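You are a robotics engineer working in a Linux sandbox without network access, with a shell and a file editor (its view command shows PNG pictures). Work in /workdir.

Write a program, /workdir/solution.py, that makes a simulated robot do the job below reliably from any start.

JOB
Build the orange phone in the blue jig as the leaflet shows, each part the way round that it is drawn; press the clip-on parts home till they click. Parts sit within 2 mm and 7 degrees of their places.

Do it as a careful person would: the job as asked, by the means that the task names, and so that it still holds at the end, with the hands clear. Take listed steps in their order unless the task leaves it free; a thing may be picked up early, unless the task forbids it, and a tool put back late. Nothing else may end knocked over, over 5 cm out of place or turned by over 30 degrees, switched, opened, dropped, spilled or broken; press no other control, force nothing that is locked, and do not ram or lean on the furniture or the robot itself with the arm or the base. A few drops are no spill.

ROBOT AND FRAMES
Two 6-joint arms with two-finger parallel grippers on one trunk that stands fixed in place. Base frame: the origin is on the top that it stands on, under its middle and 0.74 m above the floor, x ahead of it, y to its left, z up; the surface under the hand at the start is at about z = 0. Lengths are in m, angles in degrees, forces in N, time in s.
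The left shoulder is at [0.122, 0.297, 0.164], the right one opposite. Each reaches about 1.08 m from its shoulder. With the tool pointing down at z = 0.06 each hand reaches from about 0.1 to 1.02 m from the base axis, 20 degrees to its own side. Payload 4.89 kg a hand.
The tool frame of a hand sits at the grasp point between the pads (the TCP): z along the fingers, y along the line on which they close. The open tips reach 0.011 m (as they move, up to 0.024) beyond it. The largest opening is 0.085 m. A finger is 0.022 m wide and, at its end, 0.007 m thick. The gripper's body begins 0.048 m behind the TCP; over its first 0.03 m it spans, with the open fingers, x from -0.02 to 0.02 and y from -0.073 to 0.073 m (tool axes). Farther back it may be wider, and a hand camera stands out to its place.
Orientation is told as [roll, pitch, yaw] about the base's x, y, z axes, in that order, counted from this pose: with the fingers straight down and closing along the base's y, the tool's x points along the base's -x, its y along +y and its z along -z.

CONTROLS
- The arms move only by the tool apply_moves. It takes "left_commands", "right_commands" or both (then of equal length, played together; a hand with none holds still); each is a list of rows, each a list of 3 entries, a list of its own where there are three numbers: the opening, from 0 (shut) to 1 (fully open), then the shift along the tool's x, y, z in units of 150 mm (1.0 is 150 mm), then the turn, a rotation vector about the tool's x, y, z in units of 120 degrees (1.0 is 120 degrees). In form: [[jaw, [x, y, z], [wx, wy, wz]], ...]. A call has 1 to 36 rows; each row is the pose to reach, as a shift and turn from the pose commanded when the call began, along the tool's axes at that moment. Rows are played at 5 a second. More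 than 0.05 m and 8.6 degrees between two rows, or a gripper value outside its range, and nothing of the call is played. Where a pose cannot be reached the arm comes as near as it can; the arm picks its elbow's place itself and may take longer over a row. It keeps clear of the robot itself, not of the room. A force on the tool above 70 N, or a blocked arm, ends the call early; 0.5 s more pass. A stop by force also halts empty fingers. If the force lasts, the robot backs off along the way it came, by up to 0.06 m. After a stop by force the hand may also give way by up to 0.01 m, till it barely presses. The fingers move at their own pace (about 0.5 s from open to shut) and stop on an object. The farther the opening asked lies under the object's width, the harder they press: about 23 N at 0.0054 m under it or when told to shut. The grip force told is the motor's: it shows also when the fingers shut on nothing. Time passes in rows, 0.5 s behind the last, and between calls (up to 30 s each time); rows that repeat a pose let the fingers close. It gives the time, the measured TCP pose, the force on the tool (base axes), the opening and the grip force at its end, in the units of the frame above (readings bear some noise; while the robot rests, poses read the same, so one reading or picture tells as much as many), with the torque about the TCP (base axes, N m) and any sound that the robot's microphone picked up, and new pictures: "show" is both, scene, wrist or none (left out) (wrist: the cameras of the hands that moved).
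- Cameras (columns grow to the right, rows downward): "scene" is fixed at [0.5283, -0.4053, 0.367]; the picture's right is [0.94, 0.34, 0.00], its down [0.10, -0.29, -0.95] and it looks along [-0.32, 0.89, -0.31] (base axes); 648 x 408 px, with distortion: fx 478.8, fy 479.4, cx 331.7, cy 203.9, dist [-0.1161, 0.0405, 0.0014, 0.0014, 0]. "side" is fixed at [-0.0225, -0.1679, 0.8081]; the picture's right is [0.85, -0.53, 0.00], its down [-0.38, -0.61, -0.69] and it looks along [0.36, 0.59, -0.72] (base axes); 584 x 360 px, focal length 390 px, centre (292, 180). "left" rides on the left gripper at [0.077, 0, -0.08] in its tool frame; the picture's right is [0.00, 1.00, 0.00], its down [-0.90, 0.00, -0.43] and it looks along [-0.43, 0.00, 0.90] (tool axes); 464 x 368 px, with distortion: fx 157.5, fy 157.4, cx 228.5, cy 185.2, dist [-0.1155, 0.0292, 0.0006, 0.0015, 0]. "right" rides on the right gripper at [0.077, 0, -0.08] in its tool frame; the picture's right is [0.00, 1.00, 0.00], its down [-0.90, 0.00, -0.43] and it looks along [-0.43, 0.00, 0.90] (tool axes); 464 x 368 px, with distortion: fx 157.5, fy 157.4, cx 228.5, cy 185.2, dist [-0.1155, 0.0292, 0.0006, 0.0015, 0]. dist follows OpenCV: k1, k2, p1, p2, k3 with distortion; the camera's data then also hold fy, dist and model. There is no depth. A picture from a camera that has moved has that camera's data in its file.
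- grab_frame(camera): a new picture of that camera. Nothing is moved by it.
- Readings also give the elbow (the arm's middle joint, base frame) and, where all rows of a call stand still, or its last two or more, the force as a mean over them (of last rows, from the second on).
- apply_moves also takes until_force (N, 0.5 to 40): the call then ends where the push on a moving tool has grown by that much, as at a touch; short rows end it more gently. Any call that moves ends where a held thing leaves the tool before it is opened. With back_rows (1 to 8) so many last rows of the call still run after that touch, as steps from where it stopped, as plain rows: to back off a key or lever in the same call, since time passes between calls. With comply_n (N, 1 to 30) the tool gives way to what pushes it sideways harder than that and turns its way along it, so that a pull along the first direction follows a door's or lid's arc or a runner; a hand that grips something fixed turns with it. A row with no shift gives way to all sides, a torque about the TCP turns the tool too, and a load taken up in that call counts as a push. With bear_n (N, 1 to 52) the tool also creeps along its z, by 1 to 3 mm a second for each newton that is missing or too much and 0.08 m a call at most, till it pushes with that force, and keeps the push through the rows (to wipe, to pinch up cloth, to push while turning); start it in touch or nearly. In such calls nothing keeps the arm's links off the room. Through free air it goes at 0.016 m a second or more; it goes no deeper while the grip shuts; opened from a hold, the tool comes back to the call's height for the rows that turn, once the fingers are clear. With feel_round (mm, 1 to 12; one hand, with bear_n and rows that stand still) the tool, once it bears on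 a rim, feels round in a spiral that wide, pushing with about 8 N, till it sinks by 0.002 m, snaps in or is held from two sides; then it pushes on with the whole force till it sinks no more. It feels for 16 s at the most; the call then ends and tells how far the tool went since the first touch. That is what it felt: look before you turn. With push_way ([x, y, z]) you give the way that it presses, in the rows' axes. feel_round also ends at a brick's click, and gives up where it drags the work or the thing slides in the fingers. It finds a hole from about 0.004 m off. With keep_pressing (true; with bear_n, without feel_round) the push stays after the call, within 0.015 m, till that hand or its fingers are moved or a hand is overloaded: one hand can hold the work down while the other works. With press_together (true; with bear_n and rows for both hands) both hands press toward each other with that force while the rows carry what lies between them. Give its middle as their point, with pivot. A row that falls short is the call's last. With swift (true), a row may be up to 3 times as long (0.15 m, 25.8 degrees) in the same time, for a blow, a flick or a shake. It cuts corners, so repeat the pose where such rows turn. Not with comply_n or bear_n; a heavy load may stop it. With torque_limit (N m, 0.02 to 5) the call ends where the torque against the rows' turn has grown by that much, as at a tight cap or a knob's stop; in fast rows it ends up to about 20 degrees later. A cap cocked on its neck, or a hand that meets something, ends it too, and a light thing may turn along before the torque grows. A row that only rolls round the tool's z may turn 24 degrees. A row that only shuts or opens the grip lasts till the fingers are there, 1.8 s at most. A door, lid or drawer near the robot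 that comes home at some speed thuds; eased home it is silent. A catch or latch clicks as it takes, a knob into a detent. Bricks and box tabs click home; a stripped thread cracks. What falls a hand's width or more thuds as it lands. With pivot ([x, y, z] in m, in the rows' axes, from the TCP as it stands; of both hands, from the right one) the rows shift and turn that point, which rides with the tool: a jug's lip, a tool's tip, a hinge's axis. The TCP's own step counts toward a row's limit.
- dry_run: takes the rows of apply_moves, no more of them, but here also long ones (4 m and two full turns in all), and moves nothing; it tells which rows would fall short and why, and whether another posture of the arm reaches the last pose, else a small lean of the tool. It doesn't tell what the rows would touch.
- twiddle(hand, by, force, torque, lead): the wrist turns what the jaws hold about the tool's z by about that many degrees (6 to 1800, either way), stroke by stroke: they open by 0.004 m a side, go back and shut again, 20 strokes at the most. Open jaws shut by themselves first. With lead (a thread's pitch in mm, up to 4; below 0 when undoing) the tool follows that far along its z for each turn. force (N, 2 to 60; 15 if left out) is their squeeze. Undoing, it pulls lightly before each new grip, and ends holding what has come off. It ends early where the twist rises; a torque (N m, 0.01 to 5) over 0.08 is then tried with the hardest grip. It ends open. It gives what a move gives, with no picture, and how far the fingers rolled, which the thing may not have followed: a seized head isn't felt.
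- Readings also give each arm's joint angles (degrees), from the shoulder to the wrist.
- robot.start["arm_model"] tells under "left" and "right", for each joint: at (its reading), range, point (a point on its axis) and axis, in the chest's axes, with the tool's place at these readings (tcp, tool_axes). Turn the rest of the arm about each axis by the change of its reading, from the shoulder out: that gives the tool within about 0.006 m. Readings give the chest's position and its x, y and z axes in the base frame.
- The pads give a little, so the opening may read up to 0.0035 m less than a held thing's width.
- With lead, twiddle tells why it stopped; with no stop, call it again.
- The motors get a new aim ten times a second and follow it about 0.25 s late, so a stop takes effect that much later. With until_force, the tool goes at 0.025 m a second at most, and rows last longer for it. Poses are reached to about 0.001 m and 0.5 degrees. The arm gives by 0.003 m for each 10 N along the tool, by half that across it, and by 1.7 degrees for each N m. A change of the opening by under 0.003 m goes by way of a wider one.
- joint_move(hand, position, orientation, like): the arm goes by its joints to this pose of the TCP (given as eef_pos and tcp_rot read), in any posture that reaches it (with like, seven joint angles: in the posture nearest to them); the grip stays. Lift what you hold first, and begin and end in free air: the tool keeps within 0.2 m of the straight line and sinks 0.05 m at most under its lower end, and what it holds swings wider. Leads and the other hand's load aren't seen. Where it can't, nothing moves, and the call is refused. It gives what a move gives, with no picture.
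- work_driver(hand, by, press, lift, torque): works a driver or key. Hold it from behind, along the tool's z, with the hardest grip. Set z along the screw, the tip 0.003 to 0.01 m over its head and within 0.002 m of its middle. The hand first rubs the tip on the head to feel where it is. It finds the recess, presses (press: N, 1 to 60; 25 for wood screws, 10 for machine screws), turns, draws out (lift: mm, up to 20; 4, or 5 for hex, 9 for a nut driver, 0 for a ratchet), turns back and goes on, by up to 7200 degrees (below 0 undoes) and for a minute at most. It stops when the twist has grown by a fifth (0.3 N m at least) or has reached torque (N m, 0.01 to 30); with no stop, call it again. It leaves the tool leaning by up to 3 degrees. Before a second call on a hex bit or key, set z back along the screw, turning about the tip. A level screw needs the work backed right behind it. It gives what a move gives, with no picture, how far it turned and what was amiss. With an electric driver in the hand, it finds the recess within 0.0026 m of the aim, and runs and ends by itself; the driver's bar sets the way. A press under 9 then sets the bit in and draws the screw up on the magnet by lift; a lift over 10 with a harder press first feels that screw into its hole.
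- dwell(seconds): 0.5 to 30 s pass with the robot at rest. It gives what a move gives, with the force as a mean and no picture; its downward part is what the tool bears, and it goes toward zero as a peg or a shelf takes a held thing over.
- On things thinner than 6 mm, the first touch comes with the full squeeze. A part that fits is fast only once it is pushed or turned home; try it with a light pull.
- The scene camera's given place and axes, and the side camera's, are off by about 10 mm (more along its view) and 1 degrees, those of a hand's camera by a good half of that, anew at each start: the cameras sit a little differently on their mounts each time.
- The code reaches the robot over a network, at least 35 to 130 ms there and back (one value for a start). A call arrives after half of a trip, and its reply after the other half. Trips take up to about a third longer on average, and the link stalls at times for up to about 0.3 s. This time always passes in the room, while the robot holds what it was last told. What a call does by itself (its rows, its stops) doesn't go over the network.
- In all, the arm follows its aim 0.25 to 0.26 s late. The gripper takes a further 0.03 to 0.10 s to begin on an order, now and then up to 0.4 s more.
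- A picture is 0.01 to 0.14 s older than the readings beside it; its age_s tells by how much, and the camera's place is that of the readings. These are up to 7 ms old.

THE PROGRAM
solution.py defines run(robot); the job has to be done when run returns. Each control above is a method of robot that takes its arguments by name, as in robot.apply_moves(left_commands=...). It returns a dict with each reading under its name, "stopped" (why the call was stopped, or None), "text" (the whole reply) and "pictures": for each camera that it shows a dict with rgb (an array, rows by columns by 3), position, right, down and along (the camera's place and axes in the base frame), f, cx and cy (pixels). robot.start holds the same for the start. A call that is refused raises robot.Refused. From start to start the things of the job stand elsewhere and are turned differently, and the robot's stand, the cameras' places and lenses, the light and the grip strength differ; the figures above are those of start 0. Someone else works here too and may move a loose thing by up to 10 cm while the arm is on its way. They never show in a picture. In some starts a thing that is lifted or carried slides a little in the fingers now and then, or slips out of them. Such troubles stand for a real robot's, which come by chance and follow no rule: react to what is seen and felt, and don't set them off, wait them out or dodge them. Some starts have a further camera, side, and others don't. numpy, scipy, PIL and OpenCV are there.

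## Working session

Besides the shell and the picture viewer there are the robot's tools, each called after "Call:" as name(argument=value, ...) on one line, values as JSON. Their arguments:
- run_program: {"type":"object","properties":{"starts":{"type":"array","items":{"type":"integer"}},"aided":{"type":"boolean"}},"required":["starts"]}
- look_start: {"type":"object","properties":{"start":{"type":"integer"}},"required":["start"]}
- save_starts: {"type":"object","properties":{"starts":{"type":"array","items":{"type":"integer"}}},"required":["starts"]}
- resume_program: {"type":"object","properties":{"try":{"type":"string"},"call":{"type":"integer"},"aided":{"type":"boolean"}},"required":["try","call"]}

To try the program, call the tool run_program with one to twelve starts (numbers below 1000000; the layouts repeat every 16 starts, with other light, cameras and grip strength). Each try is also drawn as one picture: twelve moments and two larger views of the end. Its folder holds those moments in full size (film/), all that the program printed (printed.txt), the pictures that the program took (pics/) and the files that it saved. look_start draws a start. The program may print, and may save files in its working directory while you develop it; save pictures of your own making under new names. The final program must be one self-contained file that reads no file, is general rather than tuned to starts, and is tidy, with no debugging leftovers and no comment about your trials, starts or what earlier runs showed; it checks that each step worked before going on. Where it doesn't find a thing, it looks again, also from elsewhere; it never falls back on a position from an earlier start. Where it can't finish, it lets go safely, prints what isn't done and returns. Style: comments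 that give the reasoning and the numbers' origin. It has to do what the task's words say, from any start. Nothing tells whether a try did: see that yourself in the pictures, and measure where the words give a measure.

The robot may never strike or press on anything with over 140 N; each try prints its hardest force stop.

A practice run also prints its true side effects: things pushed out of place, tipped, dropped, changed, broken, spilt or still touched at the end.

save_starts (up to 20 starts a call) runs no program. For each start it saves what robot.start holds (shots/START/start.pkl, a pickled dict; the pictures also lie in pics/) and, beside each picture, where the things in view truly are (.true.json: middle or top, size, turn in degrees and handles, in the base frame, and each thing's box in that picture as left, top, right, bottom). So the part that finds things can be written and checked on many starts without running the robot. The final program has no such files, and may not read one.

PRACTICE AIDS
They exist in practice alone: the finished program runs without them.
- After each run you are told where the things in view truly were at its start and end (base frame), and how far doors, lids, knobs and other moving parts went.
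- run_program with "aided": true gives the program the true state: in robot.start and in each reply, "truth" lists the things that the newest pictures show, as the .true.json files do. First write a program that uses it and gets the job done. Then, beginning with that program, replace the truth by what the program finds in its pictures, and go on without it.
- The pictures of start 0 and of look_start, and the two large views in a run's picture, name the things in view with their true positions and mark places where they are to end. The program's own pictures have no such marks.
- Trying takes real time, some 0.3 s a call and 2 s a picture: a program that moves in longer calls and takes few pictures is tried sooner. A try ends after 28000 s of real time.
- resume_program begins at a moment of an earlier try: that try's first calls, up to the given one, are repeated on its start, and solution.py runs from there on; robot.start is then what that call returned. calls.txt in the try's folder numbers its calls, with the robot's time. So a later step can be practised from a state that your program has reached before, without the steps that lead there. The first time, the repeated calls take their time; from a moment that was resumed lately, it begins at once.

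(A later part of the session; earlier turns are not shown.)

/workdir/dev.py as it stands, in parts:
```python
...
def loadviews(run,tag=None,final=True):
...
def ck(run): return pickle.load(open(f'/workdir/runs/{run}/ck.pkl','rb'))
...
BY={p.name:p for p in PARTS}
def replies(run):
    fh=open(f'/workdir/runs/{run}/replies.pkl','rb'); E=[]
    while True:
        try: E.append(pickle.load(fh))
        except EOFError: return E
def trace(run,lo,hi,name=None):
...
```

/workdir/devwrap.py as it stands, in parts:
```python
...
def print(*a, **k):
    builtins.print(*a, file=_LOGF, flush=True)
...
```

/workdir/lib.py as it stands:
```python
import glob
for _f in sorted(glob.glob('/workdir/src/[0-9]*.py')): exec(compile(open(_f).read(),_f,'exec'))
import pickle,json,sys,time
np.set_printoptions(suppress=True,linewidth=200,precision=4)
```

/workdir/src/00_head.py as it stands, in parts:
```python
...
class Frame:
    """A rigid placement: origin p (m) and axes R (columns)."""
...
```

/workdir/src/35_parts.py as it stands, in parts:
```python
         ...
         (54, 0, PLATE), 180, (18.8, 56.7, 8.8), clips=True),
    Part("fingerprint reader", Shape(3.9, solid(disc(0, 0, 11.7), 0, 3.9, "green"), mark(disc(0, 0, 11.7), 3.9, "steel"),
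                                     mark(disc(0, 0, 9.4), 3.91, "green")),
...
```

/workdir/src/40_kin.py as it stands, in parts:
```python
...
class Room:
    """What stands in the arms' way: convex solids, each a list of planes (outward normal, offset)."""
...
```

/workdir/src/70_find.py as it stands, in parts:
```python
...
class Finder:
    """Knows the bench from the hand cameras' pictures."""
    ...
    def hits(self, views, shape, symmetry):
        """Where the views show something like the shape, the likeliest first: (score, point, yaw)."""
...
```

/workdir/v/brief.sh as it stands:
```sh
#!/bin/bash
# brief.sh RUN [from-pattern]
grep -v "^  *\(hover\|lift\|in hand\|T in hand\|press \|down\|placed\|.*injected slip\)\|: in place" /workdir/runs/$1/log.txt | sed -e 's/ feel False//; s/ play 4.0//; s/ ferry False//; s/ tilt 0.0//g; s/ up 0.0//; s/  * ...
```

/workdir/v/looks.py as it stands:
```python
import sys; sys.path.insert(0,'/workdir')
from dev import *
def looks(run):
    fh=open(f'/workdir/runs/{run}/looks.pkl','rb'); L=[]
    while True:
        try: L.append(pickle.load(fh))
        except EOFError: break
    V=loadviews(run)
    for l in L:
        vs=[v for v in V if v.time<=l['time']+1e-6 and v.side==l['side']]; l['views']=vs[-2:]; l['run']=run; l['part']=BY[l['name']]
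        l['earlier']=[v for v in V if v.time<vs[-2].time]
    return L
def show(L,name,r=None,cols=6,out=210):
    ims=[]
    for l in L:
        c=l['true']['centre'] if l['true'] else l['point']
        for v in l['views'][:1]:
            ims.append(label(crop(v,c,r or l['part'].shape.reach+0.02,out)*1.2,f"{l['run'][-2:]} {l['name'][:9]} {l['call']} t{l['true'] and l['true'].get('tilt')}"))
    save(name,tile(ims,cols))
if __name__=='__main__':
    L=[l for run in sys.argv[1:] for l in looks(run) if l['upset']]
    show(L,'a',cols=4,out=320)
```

```bash
cd /workdir; v/brief.sh 038_start67 | sed -n '/INJECT head/,$p' | grep -v "^ change\|fingers stand.*instead of [0-9.]*$" | awk '!seen[substr($0,1,34)]++ || /grip|==/' | head -190
```

```text
 INJECT headphone jack at [ 277. -333. 62.] call 138
 T lies [ 281. -367. 9.] yaw -72 tilt 0 z [0.006, 0.011]  jig [302. -48.] call 146
 left seen [0: [ 282.3 -366.1 4.9] 108 0.84 0.88] [1: [ 282.4 -366.2 4.9] 108 0.55 0.70]
 grip s0 c270 l0>0 tips 1.4 short 0.6 cost -2.5 left: w 0.6
 T placed [ 0.5 -0. -1.3] yaw -180 tilt 0
== headphone jack: call 178 t 337 cpu 37
 T lies [ 322. -400. 16.] yaw -69 tilt 0 z [0.013, 0.018]  jig [335. -7.] call 182
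 right seen [0: [ 321.6 -400.2 12.4] 111 0.80 0.69]
 grip s0 c180 l0>0 tips 1.4 short 0.6 cost -3.7 right: w 0.6
 INJECT earpiece at [ 328. -103. 63.] call 199
 T lies [ 335. -126. 24.] yaw 170 tilt 9 z [0.021, 0.028]  jig [61. 6.] call 210
 left seen
 right seen
 right seen [0: [411.9 94.5 -0.4] 82 0.30 0.12]
 earpiece: it does not show where it was seen
 left seen [0: [ 242.9 -357.1 11.9] 97 0.34 0.31]
 that is the loudspeaker 0.85 0.80
 left seen [3: [ 271.9 -289.3 4.9] -159 0.44 0.40]
 that is the square shield 0.61 0.60
 looking from elsewhere: the left arm cannot make way for the other
 right seen [0: [399.6 160.3 -0.4] 81 0.34 0.15] [2: [399.3 160.3 -0.4] -7 0.61 0.41]
 right seen [2: [309.2 114.5 5.4] 163 0.52 0.49]
 that is the port board 0.84 0.70
 right seen [0: [399.8 160. -0.4] 81 0.41 0.19] [2: [399.9 160. -0.4] 168 0.68 0.49]
 grip s2 c180 l0>48 tips 3.6 up 2.7 short 0 cost -0.4 ferry True right: w 0.3
 right seen [2: [348. 7.1 7.4] 179 0.56 0.46] [3: [349.2 7. 7.4] -90 0.66 0.54]
 earpiece: no hand can take it from where it lies
 right seen [2: [348.2 7.3 7.4] 178 0.56 0.45] [3: [349.1 7.2 7.4] -91 0.64 0.52]
 right seen [2: [348.4 7.1 7.4] 0 0.52 0.43] [3: [349.1 7. 7.4] -90 0.64 0.53]
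 right seen [2: [355.8 6.9 7.4] -179 0.57 0.46] [3: [354.5 6.9 7.4] 90 0.66 0.55]
 right seen [2: [348.2 7.1 7.4] -0 0.56 0.45] [3: [349.2 7. 7.4] -90 0.65 0.53]
 right seen [2: [348.2 7. 7.4] -1 0.54 0.45] [3: [348.9 7.1 7.4] -91 0.65 0.53]
 right seen [2: [348.2 7.3 7.4] 0 0.50 0.41] [3: [349. 7.2 7.4] -90 0.61 0.50]
 right seen [2: [347. 7.1 7.4] 178 0.53 0.43] [3: [348.5 7.2 20.4] 90 0.65 0.51]
 grip s3 c270 l0>48 tips 0.6 short 0 cost -7.9 ferry True right: w -4.4
== earpiece: call 430 t 862 cpu 149
 T lies [ 437. -354. 16.] yaw -69 tilt 0 z [0.013, 0.018]  jig [288. 108.] call 434
 right seen [0: [ 436.9 -353.9 12.4] 20 0.79 0.79]
 grip s0 c0 l0>0 tips 1.1 short 0.9 cost -3.5 right: w 0.2
 INJECT selfie camera at [ 391. -178. 63.] call 449
 T lies [ 350. -174. 3.] yaw 94 tilt 0 z [0, 0.005]  jig [109. 21.] call 460
 right seen [0: [ 349. -174.5 -0.4] 2 0.60 0.61]
 grip s0 c180 l0>0 tips 1.1 short 0.9 cost 1.3 ferry True right: w 0.6
 T lies [426. -65. 3.] yaw 90 tilt 0 z [0, 0.005]  jig [-1. 96.] call 487
 right seen [0: [425.6 -65.4 -0.4] 0 0.80 0.81] [1: [425.2 -65.4 -0.4] 0 0.33 0.56]
 grip s0 c0 l0>0 tips 1.1 short 0.9 cost -3.5 right: w 0.5
 selfie camera: it has slid by 2.6 mm in the fingers
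 T lies [423. -64. 3.] yaw 90 tilt 0 z [0, 0.005]  jig [-2. 93.] call 518
 right seen [0: [422.4 -64.6 -0.4] 1 0.77 0.80] [1: [422.4 -64.2 -0.4] 1 0.35 0.56]
 grip s0 c0 l0>0 tips 1.1 short 0.9 cost -3 right: w 0.4
 T placed [ 0.5 -0. -1.3] yaw -91 tilt 0
== selfie camera: call 548 t 1039 cpu 160
 T lies [ 357. -319. 15.] yaw -67 tilt 0 z [0.013, 0.018]  jig [254. 28.] call 556
 right seen [0: [ 356.3 -319.7 12.4] 0 0.69 0.78]
 grip s0 c0 l0>0 tips 0.6 short 0.9 cost -3.3 right: w 0.1
 INJECT vibration motor at [ 339. -253. 63.] call 571
 T lies [ 365. -372. 8.] yaw 77 tilt 0 z [0.006, 0.011]  jig [307. 36.] call 579
 right seen [0: [ 364.8 -372.8 5.4] 0 0.73 0.81]
 grip s0 c180 l0>0 tips 0.6 short 0.9 cost -3.2 right: w 0.3
 T placed [-0. 0.5 -1.8] yaw 169 tilt 0
== vibration motor: call 616 t 1166 cpu 166
 T lies [ 242. -366. 16.] yaw -64 tilt 0 z [0.013, 0.018]  jig [301. -87.] call 622
 left seen [0: [ 243. -365.3 11.9] 26 0.87 0.82]
 grip s0 c0 l0>0 tips 1.4 short 0.6 cost -3.2 left: w 0.4
 INJECT loudspeaker at [ 328. -165. 61.] call 643
 T lies [ 311. -180. 3.] yaw -98 tilt 0 z [0, 0.005]  jig [115. -18.] call 654
 right seen [0: [ 310.4 -180.5 -0.4] 82 0.88 0.85] [1: [ 310.5 -180.4 -0.4] 82 0.44 0.51]
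 grip s0 c270 l0>0 tips 1.4 short 0.6 cost -3.4 right: w 0.5
 loudspeaker: the right hand stays 2 mm short: stopped in row 2 (right hand): the force on the tool changed by as much as was asked; the commanded pose now lies on the ro
 T lies [430. -74. 3.] yaw -90 tilt 0 z [0, 0.005]  jig [ 8. 100.] call 688
 right seen [0: [429.9 -74.6 -0.4] -0 0.86 0.84] [1: [429.9 -74.7 -0.4] -0 0.39 0.49]
 grip s0 c270 l0>0 tips 1.4 short 0.6 cost -3.7 right: w 0.3
 T placed [ 0. 0.5 -1.3] yaw 0 tilt 0
== loudspeaker: call 710 t 1306 cpu 175
 T lies [223. 183. 15.] yaw -99 tilt 0 z [0.013, 0.016]  jig [-248. -107.] call 714
 right seen [0: [222.9 182.6 12.4] -99 0.74 0.70]
 grip s0 c270 l0>0 tips -2.5 short 0.8 cost -3.6 right: w -0.3
 T placed [ 0.5 1. -2. ] yaw 0 tilt 0
== main board: call 750 t 1356 cpu 176
 T lies [308. 121. 15.] yaw -105 tilt 0 z [0.013, 0.018]  jig [-186. -22.] call 756
 right seen [0: [307.7 120.5 12.4] -105 0.77 0.72]
 grip s0 c0 l12>12 tips -2.4 short 0.9 cost -2.6 right: w 0.3
 INJECT port board at [326. -82. 63.] call 769
 T lies [309. -68. 23.] yaw -94 tilt 10 z [0.02, 0.027]  jig [ 3. -21.] call 779
 right seen [0: [308.7 -68.2 18.4] -94 0.68 0.59]
 left seen [0: [310.1 -67.7 17.9] -94 0.84 0.67]
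 grip s0 c90 l0>0 feel True tips 1.2 up -0.2 short 2.9 cost 7 left: w 1
 T lies [280. -59. 10.] yaw -148 tilt 0 z [0.008, 0.013]  jig [ -6. -50.] call 804
 right seen [0: [279.7 -59.4 7.4] -149 0.76 0.61]
 left seen [0: [281.7 -58.7 6.9] -148 0.80 0.64]
 grip s0 c180 l0>0 play 1.5 tips -1.2 up 3 short 1.5 cost 2.1 left: w -4.5
 T lies [284. -58. 10.] yaw -147 tilt 0 z [0.008, 0.013]  jig [ -7. -46.] call 827
 right seen [0: [283.4 -58.2 7.4] -148 0.73 0.60]
 grip s0 c270 l0>0 feel True tips 1.2 up -0.1 short 2.9 cost 5.1 right: w 0.5
 T placed [-1. -0. 2.] yaw -2 tilt 11
 port board: its top feels +4.6 mm off its height
 T lies [ 326. -117. 27.] yaw -91 tilt 10 z [0.022, 0.032]  jig [52. -3.] call 861
 left seen [0: [ 327.9 -116.3 23.4] -91 0.50 0.56]
 grip s0 c180 l-12>-12 tips -2.4 short 0.9 cost -2.7 left: w -0.2
 T placed [-0. -3. 2.] yaw 0 tilt 15
 port board: it lies 3.2 mm and 2 degrees off its place
 T lies [ 324. -119. 27.] yaw -90 tilt 15 z [0.022, 0.031]  jig [54. -5.] call 891
 right seen [0: [ 323.1 -119.6 25. ] -92 0.55 0.47]
 grip s0 c0 l12>12 tips -2.4 short 0.9 cost -0.6 right: w 0.1
 T placed [ 1. -3. 2.] yaw 0 tilt 16
 port board: it lies 3.3 mm and 2 degrees off its place
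 T lies [ 324. -120. 27.] yaw -90 tilt 16 z [0.022, 0.031]  jig [55. -5.] call 939
 right seen [0: [ 323.1 -120.7 24.9] -92 0.61 0.50]
 grip s0 c180 l-12>-12 tips -2.4 short 0.9 cost 1.4 right: w -0.1
 port board: it lies 3.2 mm and 1 degrees off its place
 left seen [0: [ 325.2 -118.8 24.5] -90 0.52 0.48]
 grip s0 c0 l12>12 tips -2.4 short 0.9 cost 3.4 left: w 0.3
 T placed [-0. -0. 3.] yaw -1 tilt 15
 port board: its top feels +4.7 mm off its height
 T lies [ 326. -118. 27.] yaw -91 tilt 10 z [0.023, 0.032]  jig [53. -3.] call 1022
 right seen [0: [ 325.3 -118.8 24.5] -92 0.57 0.57]
 grip s0 c270 l0>0 feel True tips 1.2 up -2.1 short 2.9 cost 4.8 right: w 2.6
 T lies [ 325. -119. 27.] yaw -90 tilt 22 z [0.021, 0.032]  jig [54. -4.] call 1040
 right seen [0: [ 324.5 -119. 24.9] -93 0.57 0.47]
 grip s0 c0 l-22>-22 tips -2.4 short 1 cost 5.9 right: w 0.4
 T placed [-0. 1. 3.] yaw -1 tilt 11
 port board: its top feels +4.8 mm off its height
 T lies [ 324. -118. 27.] yaw -92 tilt 15 z [0.022, 0.031]  jig [53. -5.] call 1084
 left seen [0: [ 325.4 -117.9 24. ] -93 0.58 0.52]
 grip s0 c90 l0>0 feel True tips 1.2 up -2 short 2.9 cost 6.8 left: w 2.2
 right seen [0: [ 322.8 -118.7 24.4] -94 0.57 0.49]
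 grip s0 c180 l22>22 tips -2.4 short 1 cost 7.8 right: w 0.2
 T placed [-0. 1. 3.] yaw 2 tilt 15
 port board: its top feels +5.2 mm off its height
== port board: call 1138 t 1887 cpu 193
 T lies [ 391. -239. 16.] yaw -67 tilt 0 z [0.013, 0.019]  jig [174. 62.] call 1142
 right seen [0: [ 390.4 -239. 12.4] 25 0.81 0.75]
 grip s0 c90 l0>0 tips 0.6 short 1.2 cost -3.3 right: w 0.9
 INJECT wide camera at [ 383. -210. 63.] call 1159
 T lies [ 368. -181. 6.] yaw -127 tilt 90 z [0, 0.011]  jig [116. 39.] call 1170
 right seen [2: [ 367.5 -181.9 -0.4] 54 0.89 0.89]
 grip s2 c180 l0>48 tips 1.6 short 0 cost -8.3 ferry True right: w 0.2
 T lies [426. -58. 3.] yaw 179 tilt 0 z [0, 0.006]  jig [-8. 96.] call 1201
 right seen [0: [425. -59. -0.4] 0 0.77 0.77]
 grip s0 c270 l0>0 tips 0.6 short 1.2 cost -3.3 right: w 0.5
 T placed [0. 0. 0.8] yaw -90 tilt 0
== wide camera: call 1228 t 2011 cpu 202
 looking from elsewhere: no clear way for the left arm to [ 0.27 -0.36 0.07]
 the left hand gets no view of [ 0.22 -0.31 0.01]
 T lies [ 219. -308. 16.] yaw -69 tilt 0 z [0.013, 0.019]  jig [ 243. -110.] call 1232
 right seen [0: [ 218. -308.6 12.4] 21 0.81 0.80]
 grip s0 c0 l-12>-12 tips 0.6 short 2.2 cost 1.2 right: w 0.4
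 INJECT main camera at [336. -38. 67.] call 1250
 T lies [421. -26. 3.] yaw -91 tilt 0 z [0, 0.006]  jig [-40. 91.] call 1260
 right seen [0: [336.3 -44.1 23.4] 90 0.38 0.40]
 grip s0 c180 l0>0 tips 0.6 short 2.3 cost 1.7 ferry True right: w -4.3
 right seen [0: [335.7 -44.2 23.4] -1 0.47 0.49] [1: [336. -44.1 23.4] -1 0.37 0.42]
 main camera: it does not show where it was seen
 right seen [0: [336.2 -44.2 23.4] 0 0.45 0.46] [1: [336.3 -44.2 23.4] 0 0.38 0.40]
 grip s0 c180 l32>32 tips 0.6 short 2.4 cost 7.1 ferry True right: w -5.3
 right seen [0: [335.1 -44.2 23.4] 0 0.45 0.45]
 grip s0 c0 l0>0 tips 0.6 short 2.3 cost 11.9 ferry True right: w -5.5
 right seen [0: [334.9 -44.2 23.4] 1 0.35 0.37]
 main camera: there is no spot to set it down on
 right seen [0: [336.5 -44. 23.4] -0 0.39 0.44] [1: [336.5 -44. 23.4] -0 0.38 0.43]
 left seen [0: [338.5 -43.2 22.9] 0 0.36 0.42]
 grip s0 c180 l0>0 tips 0.6 short 2.2 cost 21.7 ferry True left: w -4.3
 left seen [0: [337.6 -42.9 22.9] 0 0.45 0.47]
 grip s0 c0 l0>0 tips 0.6 short 2.2 cost 21.8 left: w -5.6
 right seen [0: [335.3 -44.3 23.4] 0 0.43 0.43]
 left seen [0: [337.9 -43.3 22.9] 0 0.37 0.46] [1: [337.8 -43.3 22.9] 0 0.38 0.46]
 grip s0 c180 l0>0 tips 0.6 short 2.2 cost 24 left: w -5.2
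 right seen [0: [336.2 -44.3 23.4] -0 0.45 0.50] [1: [336.2 -44.2 23.4] -0 0.41 0.48]
 grip s0 c180 l0>0 tips 1.8 short 1 cost 27.4 right: w -4.5
 right seen [0: [335.4 -44.4 23.4] -1 0.40 0.43]
 grip s0 c0 l0>0 tips 0.6 short 2.2 cost 27.8 right: w -5.2
 grip s0 c180 l0>0 tips 0.6 short 2.2 cost 30 right: w -4.3
== main camera: call 1502 t 2432 cpu 260
 T lies [ 276. -285. 15.] yaw -71 tilt 0 z [0.013, 0.017]  jig [220. -53.] call 1506
 right seen [0: [ 275.8 -285.2 12.4] 19 0.65 0.63]
 grip s0 c90 l0>0 tips 0.6 short 1.2 cost -3 right: w 0.2
 INJECT square shield at [ 288. -238. 64.] call 1524
 T lies [ 288. -257. 8.] yaw -72 tilt 0 z [0.006, 0.01]  jig [192. -41.] call 1532
 right seen [0: [ 287.3 -256.9 5.4] 17 0.63 0.63] [1: [ 287.3 -256.9 5.4] 17 0.63 0.63]
 grip s0 c90 l0>0 tips 0.6 short 1.2 cost -2.4 right: w 0.4
 T placed [ 0.5 0.5 -0.2] yaw -90 tilt 0
== square shield: call 1556 t 2504 cpu 262
 T lies [ 234. -430. 8.] yaw 129 tilt 0 z [0.006, 0.01]  jig [365. -95.] call 1560
 right seen [0: [ 233.7 -430. 5.4] 130 0.82 0.79]
 grip s0 c0 l-22>-22 tips 0.6 short 1.5 cost -1.2 right: w -0
 INJECT card reader at [ 306. -210. 63.] call 1585
 T lies [ 282. -187. 2.] yaw 119 tilt 0 z [0, 0.004]  jig [122. -47.] call 1595
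 right seen [0: [ 281.5 -187.3 -0.4] 121 0.93 0.88]
 card reader: it does not show where it was seen
 T lies [ 187. -186. 2.] yaw 117 tilt 0 z [0, 0.004]  jig [ 121. -142.] call 1609
```

```bash
cd /workdir; cat v/slips.py; ls runs | tail -50 | tr '\n' ' '; cd v; python3 slips.py $(ls ../runs | grep "^03[01]_") 2>&1 | cut -c1-220 | tail -60
```

```text
import sys; sys.path.insert(0,'/workdir')
from dev import *
import os
def truth(r):
    tr=r.get('truth') or []; return tr.get('things',tr) if isinstance(tr,dict) else tr
for run in sorted(os.listdir('/workdir/runs')):
    if run[:3] not in sys.argv[1:]: continue
    try: E=replies(run)
    except FileNotFoundError: continue
    last={}
    for i,(n,tag,kw,r) in enumerate(E):
        side='left' if 'left_commands' in kw else 'right'
        rows=kw.get(side+'_commands')
        if not rows: continue
        w=r[side+'_gripper_width']; jaw=rows[-1][0]*0.085
        p=last.get(side)
        if p and abs(p[1]-jaw)<1e-6 and jaw>1e-4 and p[0]-jaw>0.003 and (w-jaw<0.002 or 'held thing' in (r['stopped'] or '')):
            # later truth
            nm=tag.replace('camera cover','bezel'); T=None
            for m in E[i+1:i+14]:
                t=[t for t in truth(m[3]) if t['name'].endswith(nm)]
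                if t: T=t[0]
                if t and m[0]>n+3: break
            pz=E[i-1][3][side+'_eef_pos']
            print(run,n,tag,side,len(rows),'rows from',np.round(np.array(pz)*1e3),'to',np.round(np.array(r[side+'_eef_pos'])*1e3),(r['stopped'] or '')[:12],'->',T and (np.round(np.array(T['centre'])*1e3),T['yaw'],T.get('tilt')))
        last[side]=(w,jaw)
023_start1 023_start9 024_start9 025_start9 026_start1 026_start9 027_start16 027_start18 027_start19 027_start20 027_start21 027_start23 027_start26 027_start29 027_start30 027_start31 028_start5 029_start5 030_start36 030_start37 030_start38 030_start40 030_start43 030_start44 030_start45 030_start47 031_start48 031_start49 031_start50 031_start51 031_start52 031_start53 031_start55 031_start57 031_start58 031_start60 031_start62 031_start63 032_start49 033_start49 034_start49 035_start49 036_start64 036_start65 037_start66 037_start67 037_start68 037_start69 038_start66 038_start67 
```

```bash
cd /workdir; v/brief.sh 038_start67 | sed -n '/INJECT card/,$p' | grep -v "^ change" | awk '!seen[substr($0,1,34)]++ || /grip|==/' | head -90; grep -c . runs/038_start6*/log.txt; grep -h "hardest press\|leant" runs/038_start6*/log.txt | head
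```

```text
 INJECT card reader at [ 306. -210. 63.] call 1585
 the fingers stand 8.6 mm apart instead of 13.8
 T lies [ 282. -187. 2.] yaw 119 tilt 0 z [0, 0.004]  jig [122. -47.] call 1595
 right seen
 right seen [0: [ 281.5 -187.3 -0.4] 121 0.93 0.88]
 card reader: it does not show where it was seen
 T lies [ 187. -186. 2.] yaw 117 tilt 0 z [0, 0.004]  jig [ 121. -142.] call 1609
 right seen [0: [ 187. -186.3 -0.4] 118 0.89 0.86]
 grip s0 c180 l0>0 tips 0.6 short 1.2 cost -2.4 right: w 0.1
 T placed [ 0. 0.5 -0.2] yaw -180 tilt 0
== card reader: call 1649 t 2637 cpu 275
 T lies [ 414. -296. 15.] yaw -72 tilt 0 z [0.013, 0.017]  jig [231. 85.] call 1653
 right seen [0: [ 413.6 -296.1 12.4] 109 0.65 0.77]
 grip s0 c180 l0>0 tips 0.6 short 2.3 cost -2 right: w 0.7
 INJECT copper shield at [ 365. -196. 62.] call 1675
 the fingers stand 5.3 mm apart instead of 9.8
 T lies [ 359. -171. 5.] yaw -96 tilt 90 z [0, 0.01]  jig [106. 30.] call 1685
 right seen [2: [ 357.9 -170.4 -0.4] 3 0.51 0.55]
 grip s2 c180 l0>48 tips 2.8 short 0 cost -7.8 ferry True right: w 2.9
 copper shield: the fingers stand 12.7 mm apart instead of 9.8
 T lies [ 359. -171. 5.] yaw -95 tilt 90 z [0, 0.01]  jig [106. 30.] call 1713
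 right seen [2: [ 357.9 -171.1 -0.4] 177 0.63 0.69] [3: [ 357.9 -171.1 -0.4] 87 0.74 0.76]
 grip s3 c270 l-32>48 tips 3.8 up 2 short 0 cost -3.1 ferry True right: w 0.3
 T lies [426. -73. 2.] yaw -92 tilt 0 z [0, 0.004]  jig [ 7. 96.] call 1746
 right seen [0: [425.3 -72.9 -0.4] 89 0.84 0.86] [1: [425.3 -72.9 -0.4] 89 0.84 0.86]
 grip s0 c180 l0>0 tips 0.6 short 2.3 cost -1.9 right: w 0.2
 T placed [ 0. -0. -0.2] yaw -1 tilt 0
== copper shield: call 1777 t 2802 cpu 284
 T lies [348. 327. 16.] yaw -97 tilt 0 z [0.013, 0.018]  jig [-392. 18.] call 1781
 left seen [0: [349.2 327.1 11.9] -97 0.87 0.89]
 grip s0 c90 l0>0 tips 0.6 short 0 cost -4.2 left: w 0.4
 INJECT battery at [339. 58. 56.] call 1796
 the fingers stand 46.3 mm apart instead of 51.6
 T lies [339. 68. 6.] yaw -92 tilt 8 z [0, 0.013]  jig [-133. 9.] call 1807
 right seen [0: [338.7 66.7 5.4] -92 0.77 0.79]
 grip s0 c270 l0>0 tips 0.6 short 0 cost -4.2 right: w 0.3
 T placed [ 0. 0. -1.3] yaw 0 tilt 0
== battery: call 1835 t 2886 cpu 289
 T lies [225. -27. 1.] yaw 91 tilt 0 z [0, 0.003]  jig [ -38. -105.] call 1839
 left seen
 right seen [0: [224.1 -27.9 -0.4] 91 0.82 0.86]
 grip s0 c180 l0>0 feel True tips 0 up -3.3 short 3.3 cost 2.1 right: w 0.7
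 INJECT link strip at [268. -53. 52.] call 1861
 the fingers stand 65 mm apart instead of 69.5
 T lies [253. -45. 1.] yaw 90 tilt 0 z [0, 0.003]  jig [-20. -77.] call 1871
 right seen [0: [252.5 -45.7 -0.4] 89 0.75 0.82]
 grip s0 c90 l0>0 feel True tips 0 up -0.2 short 1.8 cost 3 right: w -0
 T placed [0.3 0.5 0.4] yaw 0 tilt 5
 link strip: its top feels +5.7 mm off its height
 T lies [320. -82. 28.] yaw -89 tilt 5 z [0.024, 0.032]  jig [ 17. -10.] call 1906
 right seen [0: [319.7 -82.3 25.6] 91 tilt 8.5 0.65 0.75]
 grip s0 c270 l0>0 feel True tips 0 up -1.9 short 1.8 cost 2.5 right: w 0.1
 T placed [-0.8 0.5 0.4] yaw -2 tilt 3
 link strip: its top feels +4 mm off its height
 T lies [320. -82. 28.] yaw -94 tilt 3 z [0.024, 0.031]  jig [ 17. -10.] call 1943
 left seen [0: [320.8 -81.4 25.3] 86 tilt 3.1 0.65 0.74]
 grip s0 c270 l0>0 feel True tips 0 up -2.8 short 1.8 cost 4.4 left: w 1.4
 T placed [0.3 0.5 0.4] yaw -2 tilt 4
 T lies [320. -82. 28.] yaw -93 tilt 3 z [0.024, 0.031]  jig [ 17. -10.] call 1985
 right seen [0: [319. -82.3 24.4] 86 0.57 0.70]
 left seen [0: [320.9 -81.6 23.9] 86 0.52 0.66]
 grip s0 c90 l0>0 feel True tips 0 up -0.3 short 1.8 cost 7.4 left: w 2
 link strip: the fingers stand 11 mm apart instead of 9
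 right seen [0: [319.3 -82.7 26.4] 86 tilt 6.5 0.48 0.65]
 left seen [0: [321.4 -82. 25.4] 86 tilt 6 0.55 0.68]
 grip s0 c90 l0>0 feel True tips 0 up -2.8 short 1.8 cost 8.6 right: w 0.1
 T placed [ 0.3 0.5 -0.6] yaw 0 tilt 2
 link strip: its top feels +4.5 mm off its height
 T lies [320. -82. 28.] yaw -92 tilt 3 z [0.024, 0.031]  jig [ 17. -10.] call 2058
 left seen [0: [321.1 -81.3 24.8] 88 tilt 4 0.61 0.72]
 grip s0 c90 l0>0 feel True tips 0 up -1.7 short 1.8 cost 12.5 left: w 1.4
 T placed [0.3 0.5 0.4] yaw -3 tilt 4
 T lies [320. -82. 27.] yaw -93 tilt 3 z [0.024, 0.03]  jig [ 17. -10.] call 2089
 right seen [0: [319.8 -82.5 24.4] 88 0.50 0.65]
 left seen [0: [321.3 -81.7 24.7] 87 tilt 2.6 0.63 0.73]
 grip s0 c270 l0>0 feel True tips 0 up -1.9 short 1.8 cost 14.4 left: w 2.2
 link strip: the fingers stand 11.2 mm apart instead of 9
 T lies [320. -82. 27.] yaw -91 tilt 3 z [0.024, 0.03]  jig [ 17. -10.] call 2110
 right seen [0: [319.9 -82.2 24.4] 90 0.56 0.69]
 left seen [0: [321.2 -81.3 25. ] 89 tilt 3.7 0.61 0.72]
 grip s0 c270 l0>0 feel True tips 0 up -0.3 short 1.8 cost 17.1 right: w 1.7
 right seen [0: [319.5 -82.1 25.2] 88 tilt 6.2 0.52 0.67]
 left seen [0: [321.1 -81.1 25.2] 88 tilt 3.7 0.58 0.70]
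 grip s0 c90 l0>0 feel True tips 0 up -1 short 1.8 cost 18.6 right: w 0.2
 T placed [ 0.3 0.5 -0.6] yaw -2 tilt 3
 link strip: its top feels +4.3 mm off its height
 T lies [320. -81. 27.] yaw -93 tilt 3 z [0.024, 0.03]  jig [ 16. -10.] call 2201
 right seen [0: [319.4 -82. 24.4] 87 0.56 0.68]
 left seen [0: [321.8 -81.2 23.9] 88 0.51 0.65]
 grip s0 c270 l0>0 feel True tips 0 up -0.4 short 1.8 cost 23.1 left: w 1.3
runs/038_start66/log.txt:651
runs/038_start67/log.txt:881
```

```bash
cd /workdir/v; python3 slips.py 027 030 031 2>&1 | cut -c1-220 | tail -60; cat slides.py | head -30
```

```text
027_start26 352 main board left 3 rows from [268. 255.  31.] to [266. 254.  55.]  -> (array([259., 252.,  15.]), -79.0, 0)
030_start44 107 phone frame right 3 rows from [216. 321.  30.] to [214. 320.  54.]  -> (array([207., 320.,  17.]), -91.0, 0)
030_start47 145 headphone jack left 22 rows from [ 234. -451.   81.] to [ 236. -440.   81.] stopped in r -> (array([ 260., -419.,   11.]), -112.0, 90)
031_start51 604 battery left 21 rows from [348. 326.  81.] to [334.  37.  81.] stopped in r -> (array([343.,  49.,   8.]), -106.0, 11)
031_start51 661 link strip left 12 rows from [408. 127.  80.] to [354.  -1.  80.] stopped in r -> (array([348.,  36.,   8.]), -164.0, 15)
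031_start60 695 large bracket right 3 rows from [255. -37.  30.] to [248. -37.  51.] stopped in r -> None
031_start62 435 main camera left 18 rows from [144. 103.  80.] to [345. 373.  81.] stopped in r -> (array([342., 388.,  30.]), 152.0, 100)
031_start63 675 link strip left 13 rows from [442. 117.  80.] to [387.  25.  81.] stopped in r -> (array([404.,  47.,   1.]), 172.0, 0)
import re,glob,sys
import numpy as np
for f in sorted(sum([glob.glob(f'/workdir/runs/{a}_*/log.txt') for a in sys.argv[1:]],[])):
    T=[];n=0;g=''
    for l in open(f):
        if l.startswith('  grip c'): T=[]; g=l.strip()[:50]
        m=re.match(r'      T in hand \[(.*)\] yaw (\S+) tilt (\S+)',l)
        if m:
            T.append(np.array([*map(float,m[1].split()),float(m[2]),float(m[3])]))
            if len(T)==2:
                n+=1; d=T[1]-T[0]
                if np.abs(d[:3]).max()>1.6 or abs(d[4])>2.5: print(f.split('/')[-2],g,T[0],T[1])
    print(f.split('/')[-2],n,'carries')
```

```bash
cd /workdir/v; cat > t1.py <<'E'
from looks import *
sel=[]
for run,calls in (('038_start66',(476,630,1086,1237,1615)),('038_start67',(210,1260,1685))):
    L=looks(run); sel+=[l for l in L if l['call'] in calls]
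    if run.endswith('67'): sel+=[l for l in L if l['name']=='main camera' and l['call']>1260][:1]
show(sel,'a',r=0.035,cols=5,out=300)
trace('038_start66',1088,1112)
E
python3 t1.py | cut -c1-200
```

```text
1088 r 1 {'show': 'wrist'} t1597.9 [321.3 -65.1  84.6] w16.7 f0.0 [-0.3 -0.4 -0.6] rel [ -13.3 -112.8   76.6] yaw 78 tilt 0 
1089 r 14 {} t1601.6 [ 332.5 -183.7   80.1] w16.7 f0.1 [-0.3  0.3  0.2] rel [-5.9  0.1 72.1] yaw -0 tilt 0 
1090 r 3 {} t1603.0 [ 333.5 -182.4   49.8] w16.7 f0.1 [ 0.4 -0.3 -0.2] rel [-4.5  0.3 41.8] yaw -0 tilt 0 
1091 r 1 {'show': 'wrist'} t1604.4 [ 333.4 -182.4   49.7] w20.1 f0.1 [0.  0.4 0.8] rel [-4.5  0.2 41.7] yaw -0 tilt 0 
1092 r 2 {'until_force': 5} t1605.7 [ 332.6 -184.2   31.8] w20.1 f0.0 [-0.1  0.2  0.7] rel [-6.4 -0.2 23.8] yaw -0 tilt 0 
1093 r 1 {} t1606.5 [ 332.6 -184.2   31.9] w20.1 f0.0 [-0.2 -0.5  0. ] rel [-6.4 -0.2 23.9] yaw -0 tilt 0 
1094 r 2 {} t1608.2 [ 333.5 -184.    34. ] w7.0 f0.1 [0.3 0.  5.5] rel [-5.9  0.9 26. ] yaw -0 tilt 0 
1095 r 3 {} t1609.4 [ 331.6 -184.4   61.6] w7.0 f0.1 [1.  0.3 0. ] rel [-6.8 -0.7 53.6] yaw -0 tilt 0 
1096 r 2 {} t1610.4 [ 331.  -183.7   80.1] w16.8 f0.0 [-0.3  0.1  0.8] rel [-6.1 -1.4 72.1] yaw -0 tilt 0 
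1097 r 14 {} t1613.8 [399.7 -42.2  78.4] w16.8 f0.1 [ 0.5 -0.5 -0.9] rel [  65.2 -136.5   69.5] yaw 78 tilt 0 
1098 r 1 {'show': 'wrist'} t1614.6 [399.8 -42.4  78.5] w16.8 f0.0 [-1.   0.9 -0.2] rel [  65.6 -136.2   69.6] yaw 78 tilt 0 
1099 r 5 {} t1616.5 [ 415.6 -163.2   67.9] w16.8 f0.1 [0.3 0.1 0. ] rel [ 81.7 -15.3  59.7] yaw 78 tilt 0 
1100 r 1 {'show': 'wrist'} t1617.3 [ 415.6 -162.9   67.9] w16.8 f0.1 [-0.2  0.1 -0.4] rel [ 81.7 -15.4  59.8] yaw 78 tilt 0 
1101 r 4 {} t1618.8 [ 415.8 -232.9   67.3] w16.8 f0.0 [0.5 0.1 0.1] rel [82.2 54.5 59.1] yaw 78 tilt 0 
1102 r 1 {'show': 'wrist'} t1619.6 [ 416.  -232.8   67.4] w16.8 f0.1 [-0.7  0.7  0.1] rel [82.3 54.5 59.3] yaw 78 tilt 0 
1103 r 7 {} t1624.2 [322.3 -64.6  83.1] w16.8 f0.0 [-1.1 -0.4  0.1] rel [ -11.8 -113.2   75.3] yaw 78 tilt 0 
1104 r 1 {'show': 'wrist'} t1625.0 [322.2 -64.4  83.2] w16.8 f0.0 [ 0.1 -0.3 -0.1] rel [ -12.1 -113.6   75.2] yaw 78 tilt 0 
1105 r 18 {} t1629.6 [ 332.5 -183.    80.5] w16.8 f0.1 [0.4 0.3 0.8] rel [ 5.2  0.6 72.5] yaw -180 tilt 0 
1106 r 3 {} t1630.8 [ 332.2 -182.7   50.2] w16.8 f0.0 [ 1.5  0.  -0.7] rel [ 5.   0.9 42.2] yaw -180 tilt 0 
1107 r 1 {'show': 'wrist'} t1631.6 [ 332.2 -182.7   50.3] w19.9 f0.1 [0.  0.1 0.7] rel [ 5.   0.9 42.3] yaw -180 tilt 0 
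1108 r 2 {'until_force': 5} t1632.9 [ 332.7 -183.6   32.6] w19.9 f0.0 [-0.9 -0.5  0.2] rel [ 5.7  0.2 24.6] yaw -180 tilt 0 
1109 r 2 {} t1633.7 [ 332.7 -183.7   33.6] w9.7 f0.3 [-0.7 -0.6  4. ] rel [ 5.8  0.1 25.6] yaw -180 tilt 0 stopped in row 1
1110 r 1 {} t1635.0 [ 333.  -183.7   32.6] w12.8 f0.0 [0.4 0.3 1. ] rel [ 5.6 -1.1 24.6] yaw -180 tilt 0 
1111 r 3 {} t1636.2 [ 333.9 -183.    63.5] w12.8 f0.1 [-0.1  0.9  0.3] rel [ 4.6 -1.8 55.5] yaw -180 tilt 0 
1112 r 2 {} t1637.2 [ 333.6 -183.1   81.3] w16.5 f0.2 [-0.7 -1.1  0.7] rel [ 4.7 -1.4 73.3] yaw -180 tilt 0 
```

View /workdir/v/a.png

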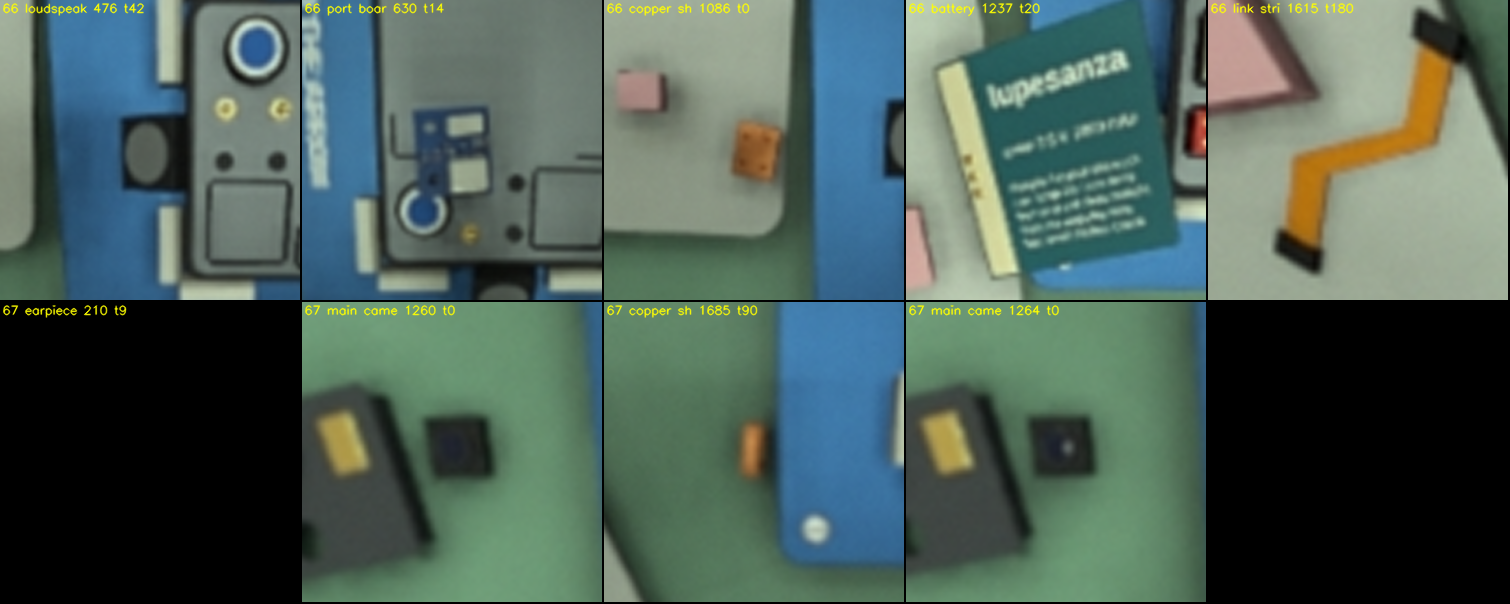

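```bash
cd /workdir/v; cat > t2.py <<'E'
import sys; sys.path.insert(0,'/workdir')
from dev import *
import os, lib
def truth(r):
    tr=r.get('truth') or []; return tr.get('things',tr) if isinstance(tr,dict) else tr
class R: pass
names=['square shield','copper shield','wide camera','vibration motor','card reader','fingerprint reader']
for run in [r for r in sorted(os.listdir('/workdir/runs')) if r[:3] in ('030','031')]:
    V=loadviews(run,'survey'); V=[v for v in V if 'survey' in v.by[:5]]
    try: st=ck(run)['jig']
    except Exception: continue
    T={}
    for n,tag,kw,r in replies(run)[:110]:
        for t in truth(r): T.setdefault(t['name'],t)
    f=Finder.__new__(Finder); f.rig=R(); f.rig.room=Room(); f.rig.room.solids=st['room']; f.side_wall=st['walls'][0]; f.jig=Frame(*st['jig'])
    out=[]
    for nm in names:
        p=BY[nm]; t=T.get(nm)
        if not t: continue
        res=[]
        full=p.shape.paints
        for paint in full:
            p.shape.paints=[paint]; H=f.hits(V,p.shape,p.symmetry)
            k=[i for i,h in enumerate(H) if np.linalg.norm((h[1]-t['centre'])[:2])<0.02]
            res.append(f"{k[0]}({H[k[0]][0]:.2f})" if k else '-')
        p.shape.paints=full
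        out.append(nm[:6]+' '+'/'.join(res))
    print(run,len(V),' | '.join(out),flush=True)
E
time python3 t2.py
```

```text
030_start36 16 square 0(0.75)/0(0.77) | copper 0(0.87)/- | wide c 0(0.67)/- | vibrat 0(0.80)/0(0.79) | card r 0(0.82)/0(0.84) | finger 0(0.82)/0(0.81)
030_start37 16 square 0(0.66)/0(0.67) | copper 0(0.86)/- | wide c 0(0.72)/- | vibrat 0(0.85)/0(0.83) | card r 0(0.84)/0(0.85) | finger 0(0.82)/0(0.80)
030_start38 15 square 0(0.65)/0(0.67) | copper 0(0.84)/- | wide c 1(0.30)/- | vibrat 0(0.85)/0(0.87) | card r 0(0.57)/0(0.64) | finger 0(0.88)/0(0.87)
030_start40 16 square 0(0.71)/0(0.74) | copper 0(0.78)/- | wide c 1(0.47)/- | vibrat 0(0.93)/0(0.94) | card r 0(0.51)/0(0.43) | finger 0(0.66)/0(0.65)
030_start43 16 square 0(0.56)/0(0.57) | copper 0(0.84)/- | wide c 1(0.45)/- | vibrat 0(0.89)/0(0.89) | card r 0(0.73)/0(0.71) | finger 0(0.83)/0(0.83)
030_start44 16 square 0(0.47)/0(0.51) | copper 0(0.72)/- | wide c 1(0.51)/- | vibrat 0(0.94)/0(0.95) | card r 0(0.63)/0(0.71) | finger 0(0.86)/0(0.84)
030_start45 16 square 0(0.48)/0(0.45) | copper 0(0.87)/- | wide c 0(0.77)/- | vibrat 0(0.83)/0(0.81) | card r 2(0.53)/2(0.49) | finger 0(0.82)/0(0.81)
030_start47 16 square 0(0.37)/0(0.37) | copper 0(0.78)/- | wide c 0(0.54)/1(0.38) | vibrat 0(0.90)/0(0.90) | card r 0(0.84)/0(0.87) | finger 0(0.87)/0(0.86)
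031_start48 16 square 0(0.37)/0(0.35) | copper 0(0.76)/- | wide c 0(0.39)/0(0.58) | vibrat 0(0.87)/0(0.87) | card r 0(0.77)/0(0.73) | finger 0(0.84)/0(0.84)
031_start49 16 square 0(0.41)/0(0.41) | copper 0(0.74)/- | wide c 0(0.53)/- | vibrat 0(0.87)/0(0.88) | card r 0(0.80)/0(0.78) | finger 0(0.86)/0(0.85)
031_start50 16 square 3(0.21)/- | copper 1(0.68)/- | wide c 1(0.44)/1(0.40) | vibrat 0(0.80)/0(0.79) | card r 0(0.60)/0(0.54) | finger 0(0.73)/0(0.72)
031_start51 16 square 0(0.49)/0(0.50) | copper 0(0.76)/- | wide c 1(0.39)/- | vibrat 0(0.91)/0(0.91) | card r 0(0.58)/0(0.62) | finger 0(0.86)/0(0.84)
031_start52 16 square 0(0.62)/0(0.66) | copper 1(0.72)/- | wide c 1(0.20)/- | vibrat 0(0.88)/0(0.87) | card r 0(0.76)/0(0.81) | finger 0(0.72)/0(0.70)
031_start53 16 square 0(0.78)/0(0.76) | copper 1(0.72)/- | wide c 0(0.51)/- | vibrat 0(0.83)/0(0.84) | card r 0(0.87)/0(0.88) | finger 0(0.81)/0(0.79)
031_start55 16 square 0(0.59)/0(0.60) | copper 0(0.85)/- | wide c 0(0.71)/- | vibrat 0(0.88)/0(0.86) | card r 0(0.84)/0(0.86) | finger 0(0.88)/0(0.86)
031_start57 16 square 0(0.54)/0(0.51) | copper 1(0.72)/- | wide c 0(0.52)/- | vibrat 0(0.84)/0(0.84) | card r 0(0.89)/0(0.92) | finger 0(0.87)/0(0.85)
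031_start58 16 square 0(0.77)/0(0.79) | copper 1(0.70)/- | wide c 0(0.63)/- | vibrat 0(0.87)/0(0.87) | card r 0(0.42)/0(0.42) | finger 0(0.81)/0(0.81)
031_start60 16 square 0(0.79)/0(0.79) | copper 0(0.76)/- | wide c 1(0.37)/- | vibrat 0(0.90)/0(0.91) | card r 0(0.88)/0(0.90) | finger 0(0.85)/0(0.85)
031_start62 16 square 0(0.68)/0(0.66) | copper 0(0.87)/- | wide c 0(0.74)/- | vibrat 0(0.89)/0(0.88) | card r 0(0.69)/0(0.70) | finger 0(0.86)/0(0.85)
031_start63 16 square 1(0.31)/2(0.26) | copper 0(0.84)/- | wide c 0(0.62)/- | vibrat 0(0.92)/0(0.93) | card r 0(0.70)/0(0.74) | finger 0(0.82)/0(0.83)
real	3m45.222s
user	3m42.380s
sys	0m2.809s
```

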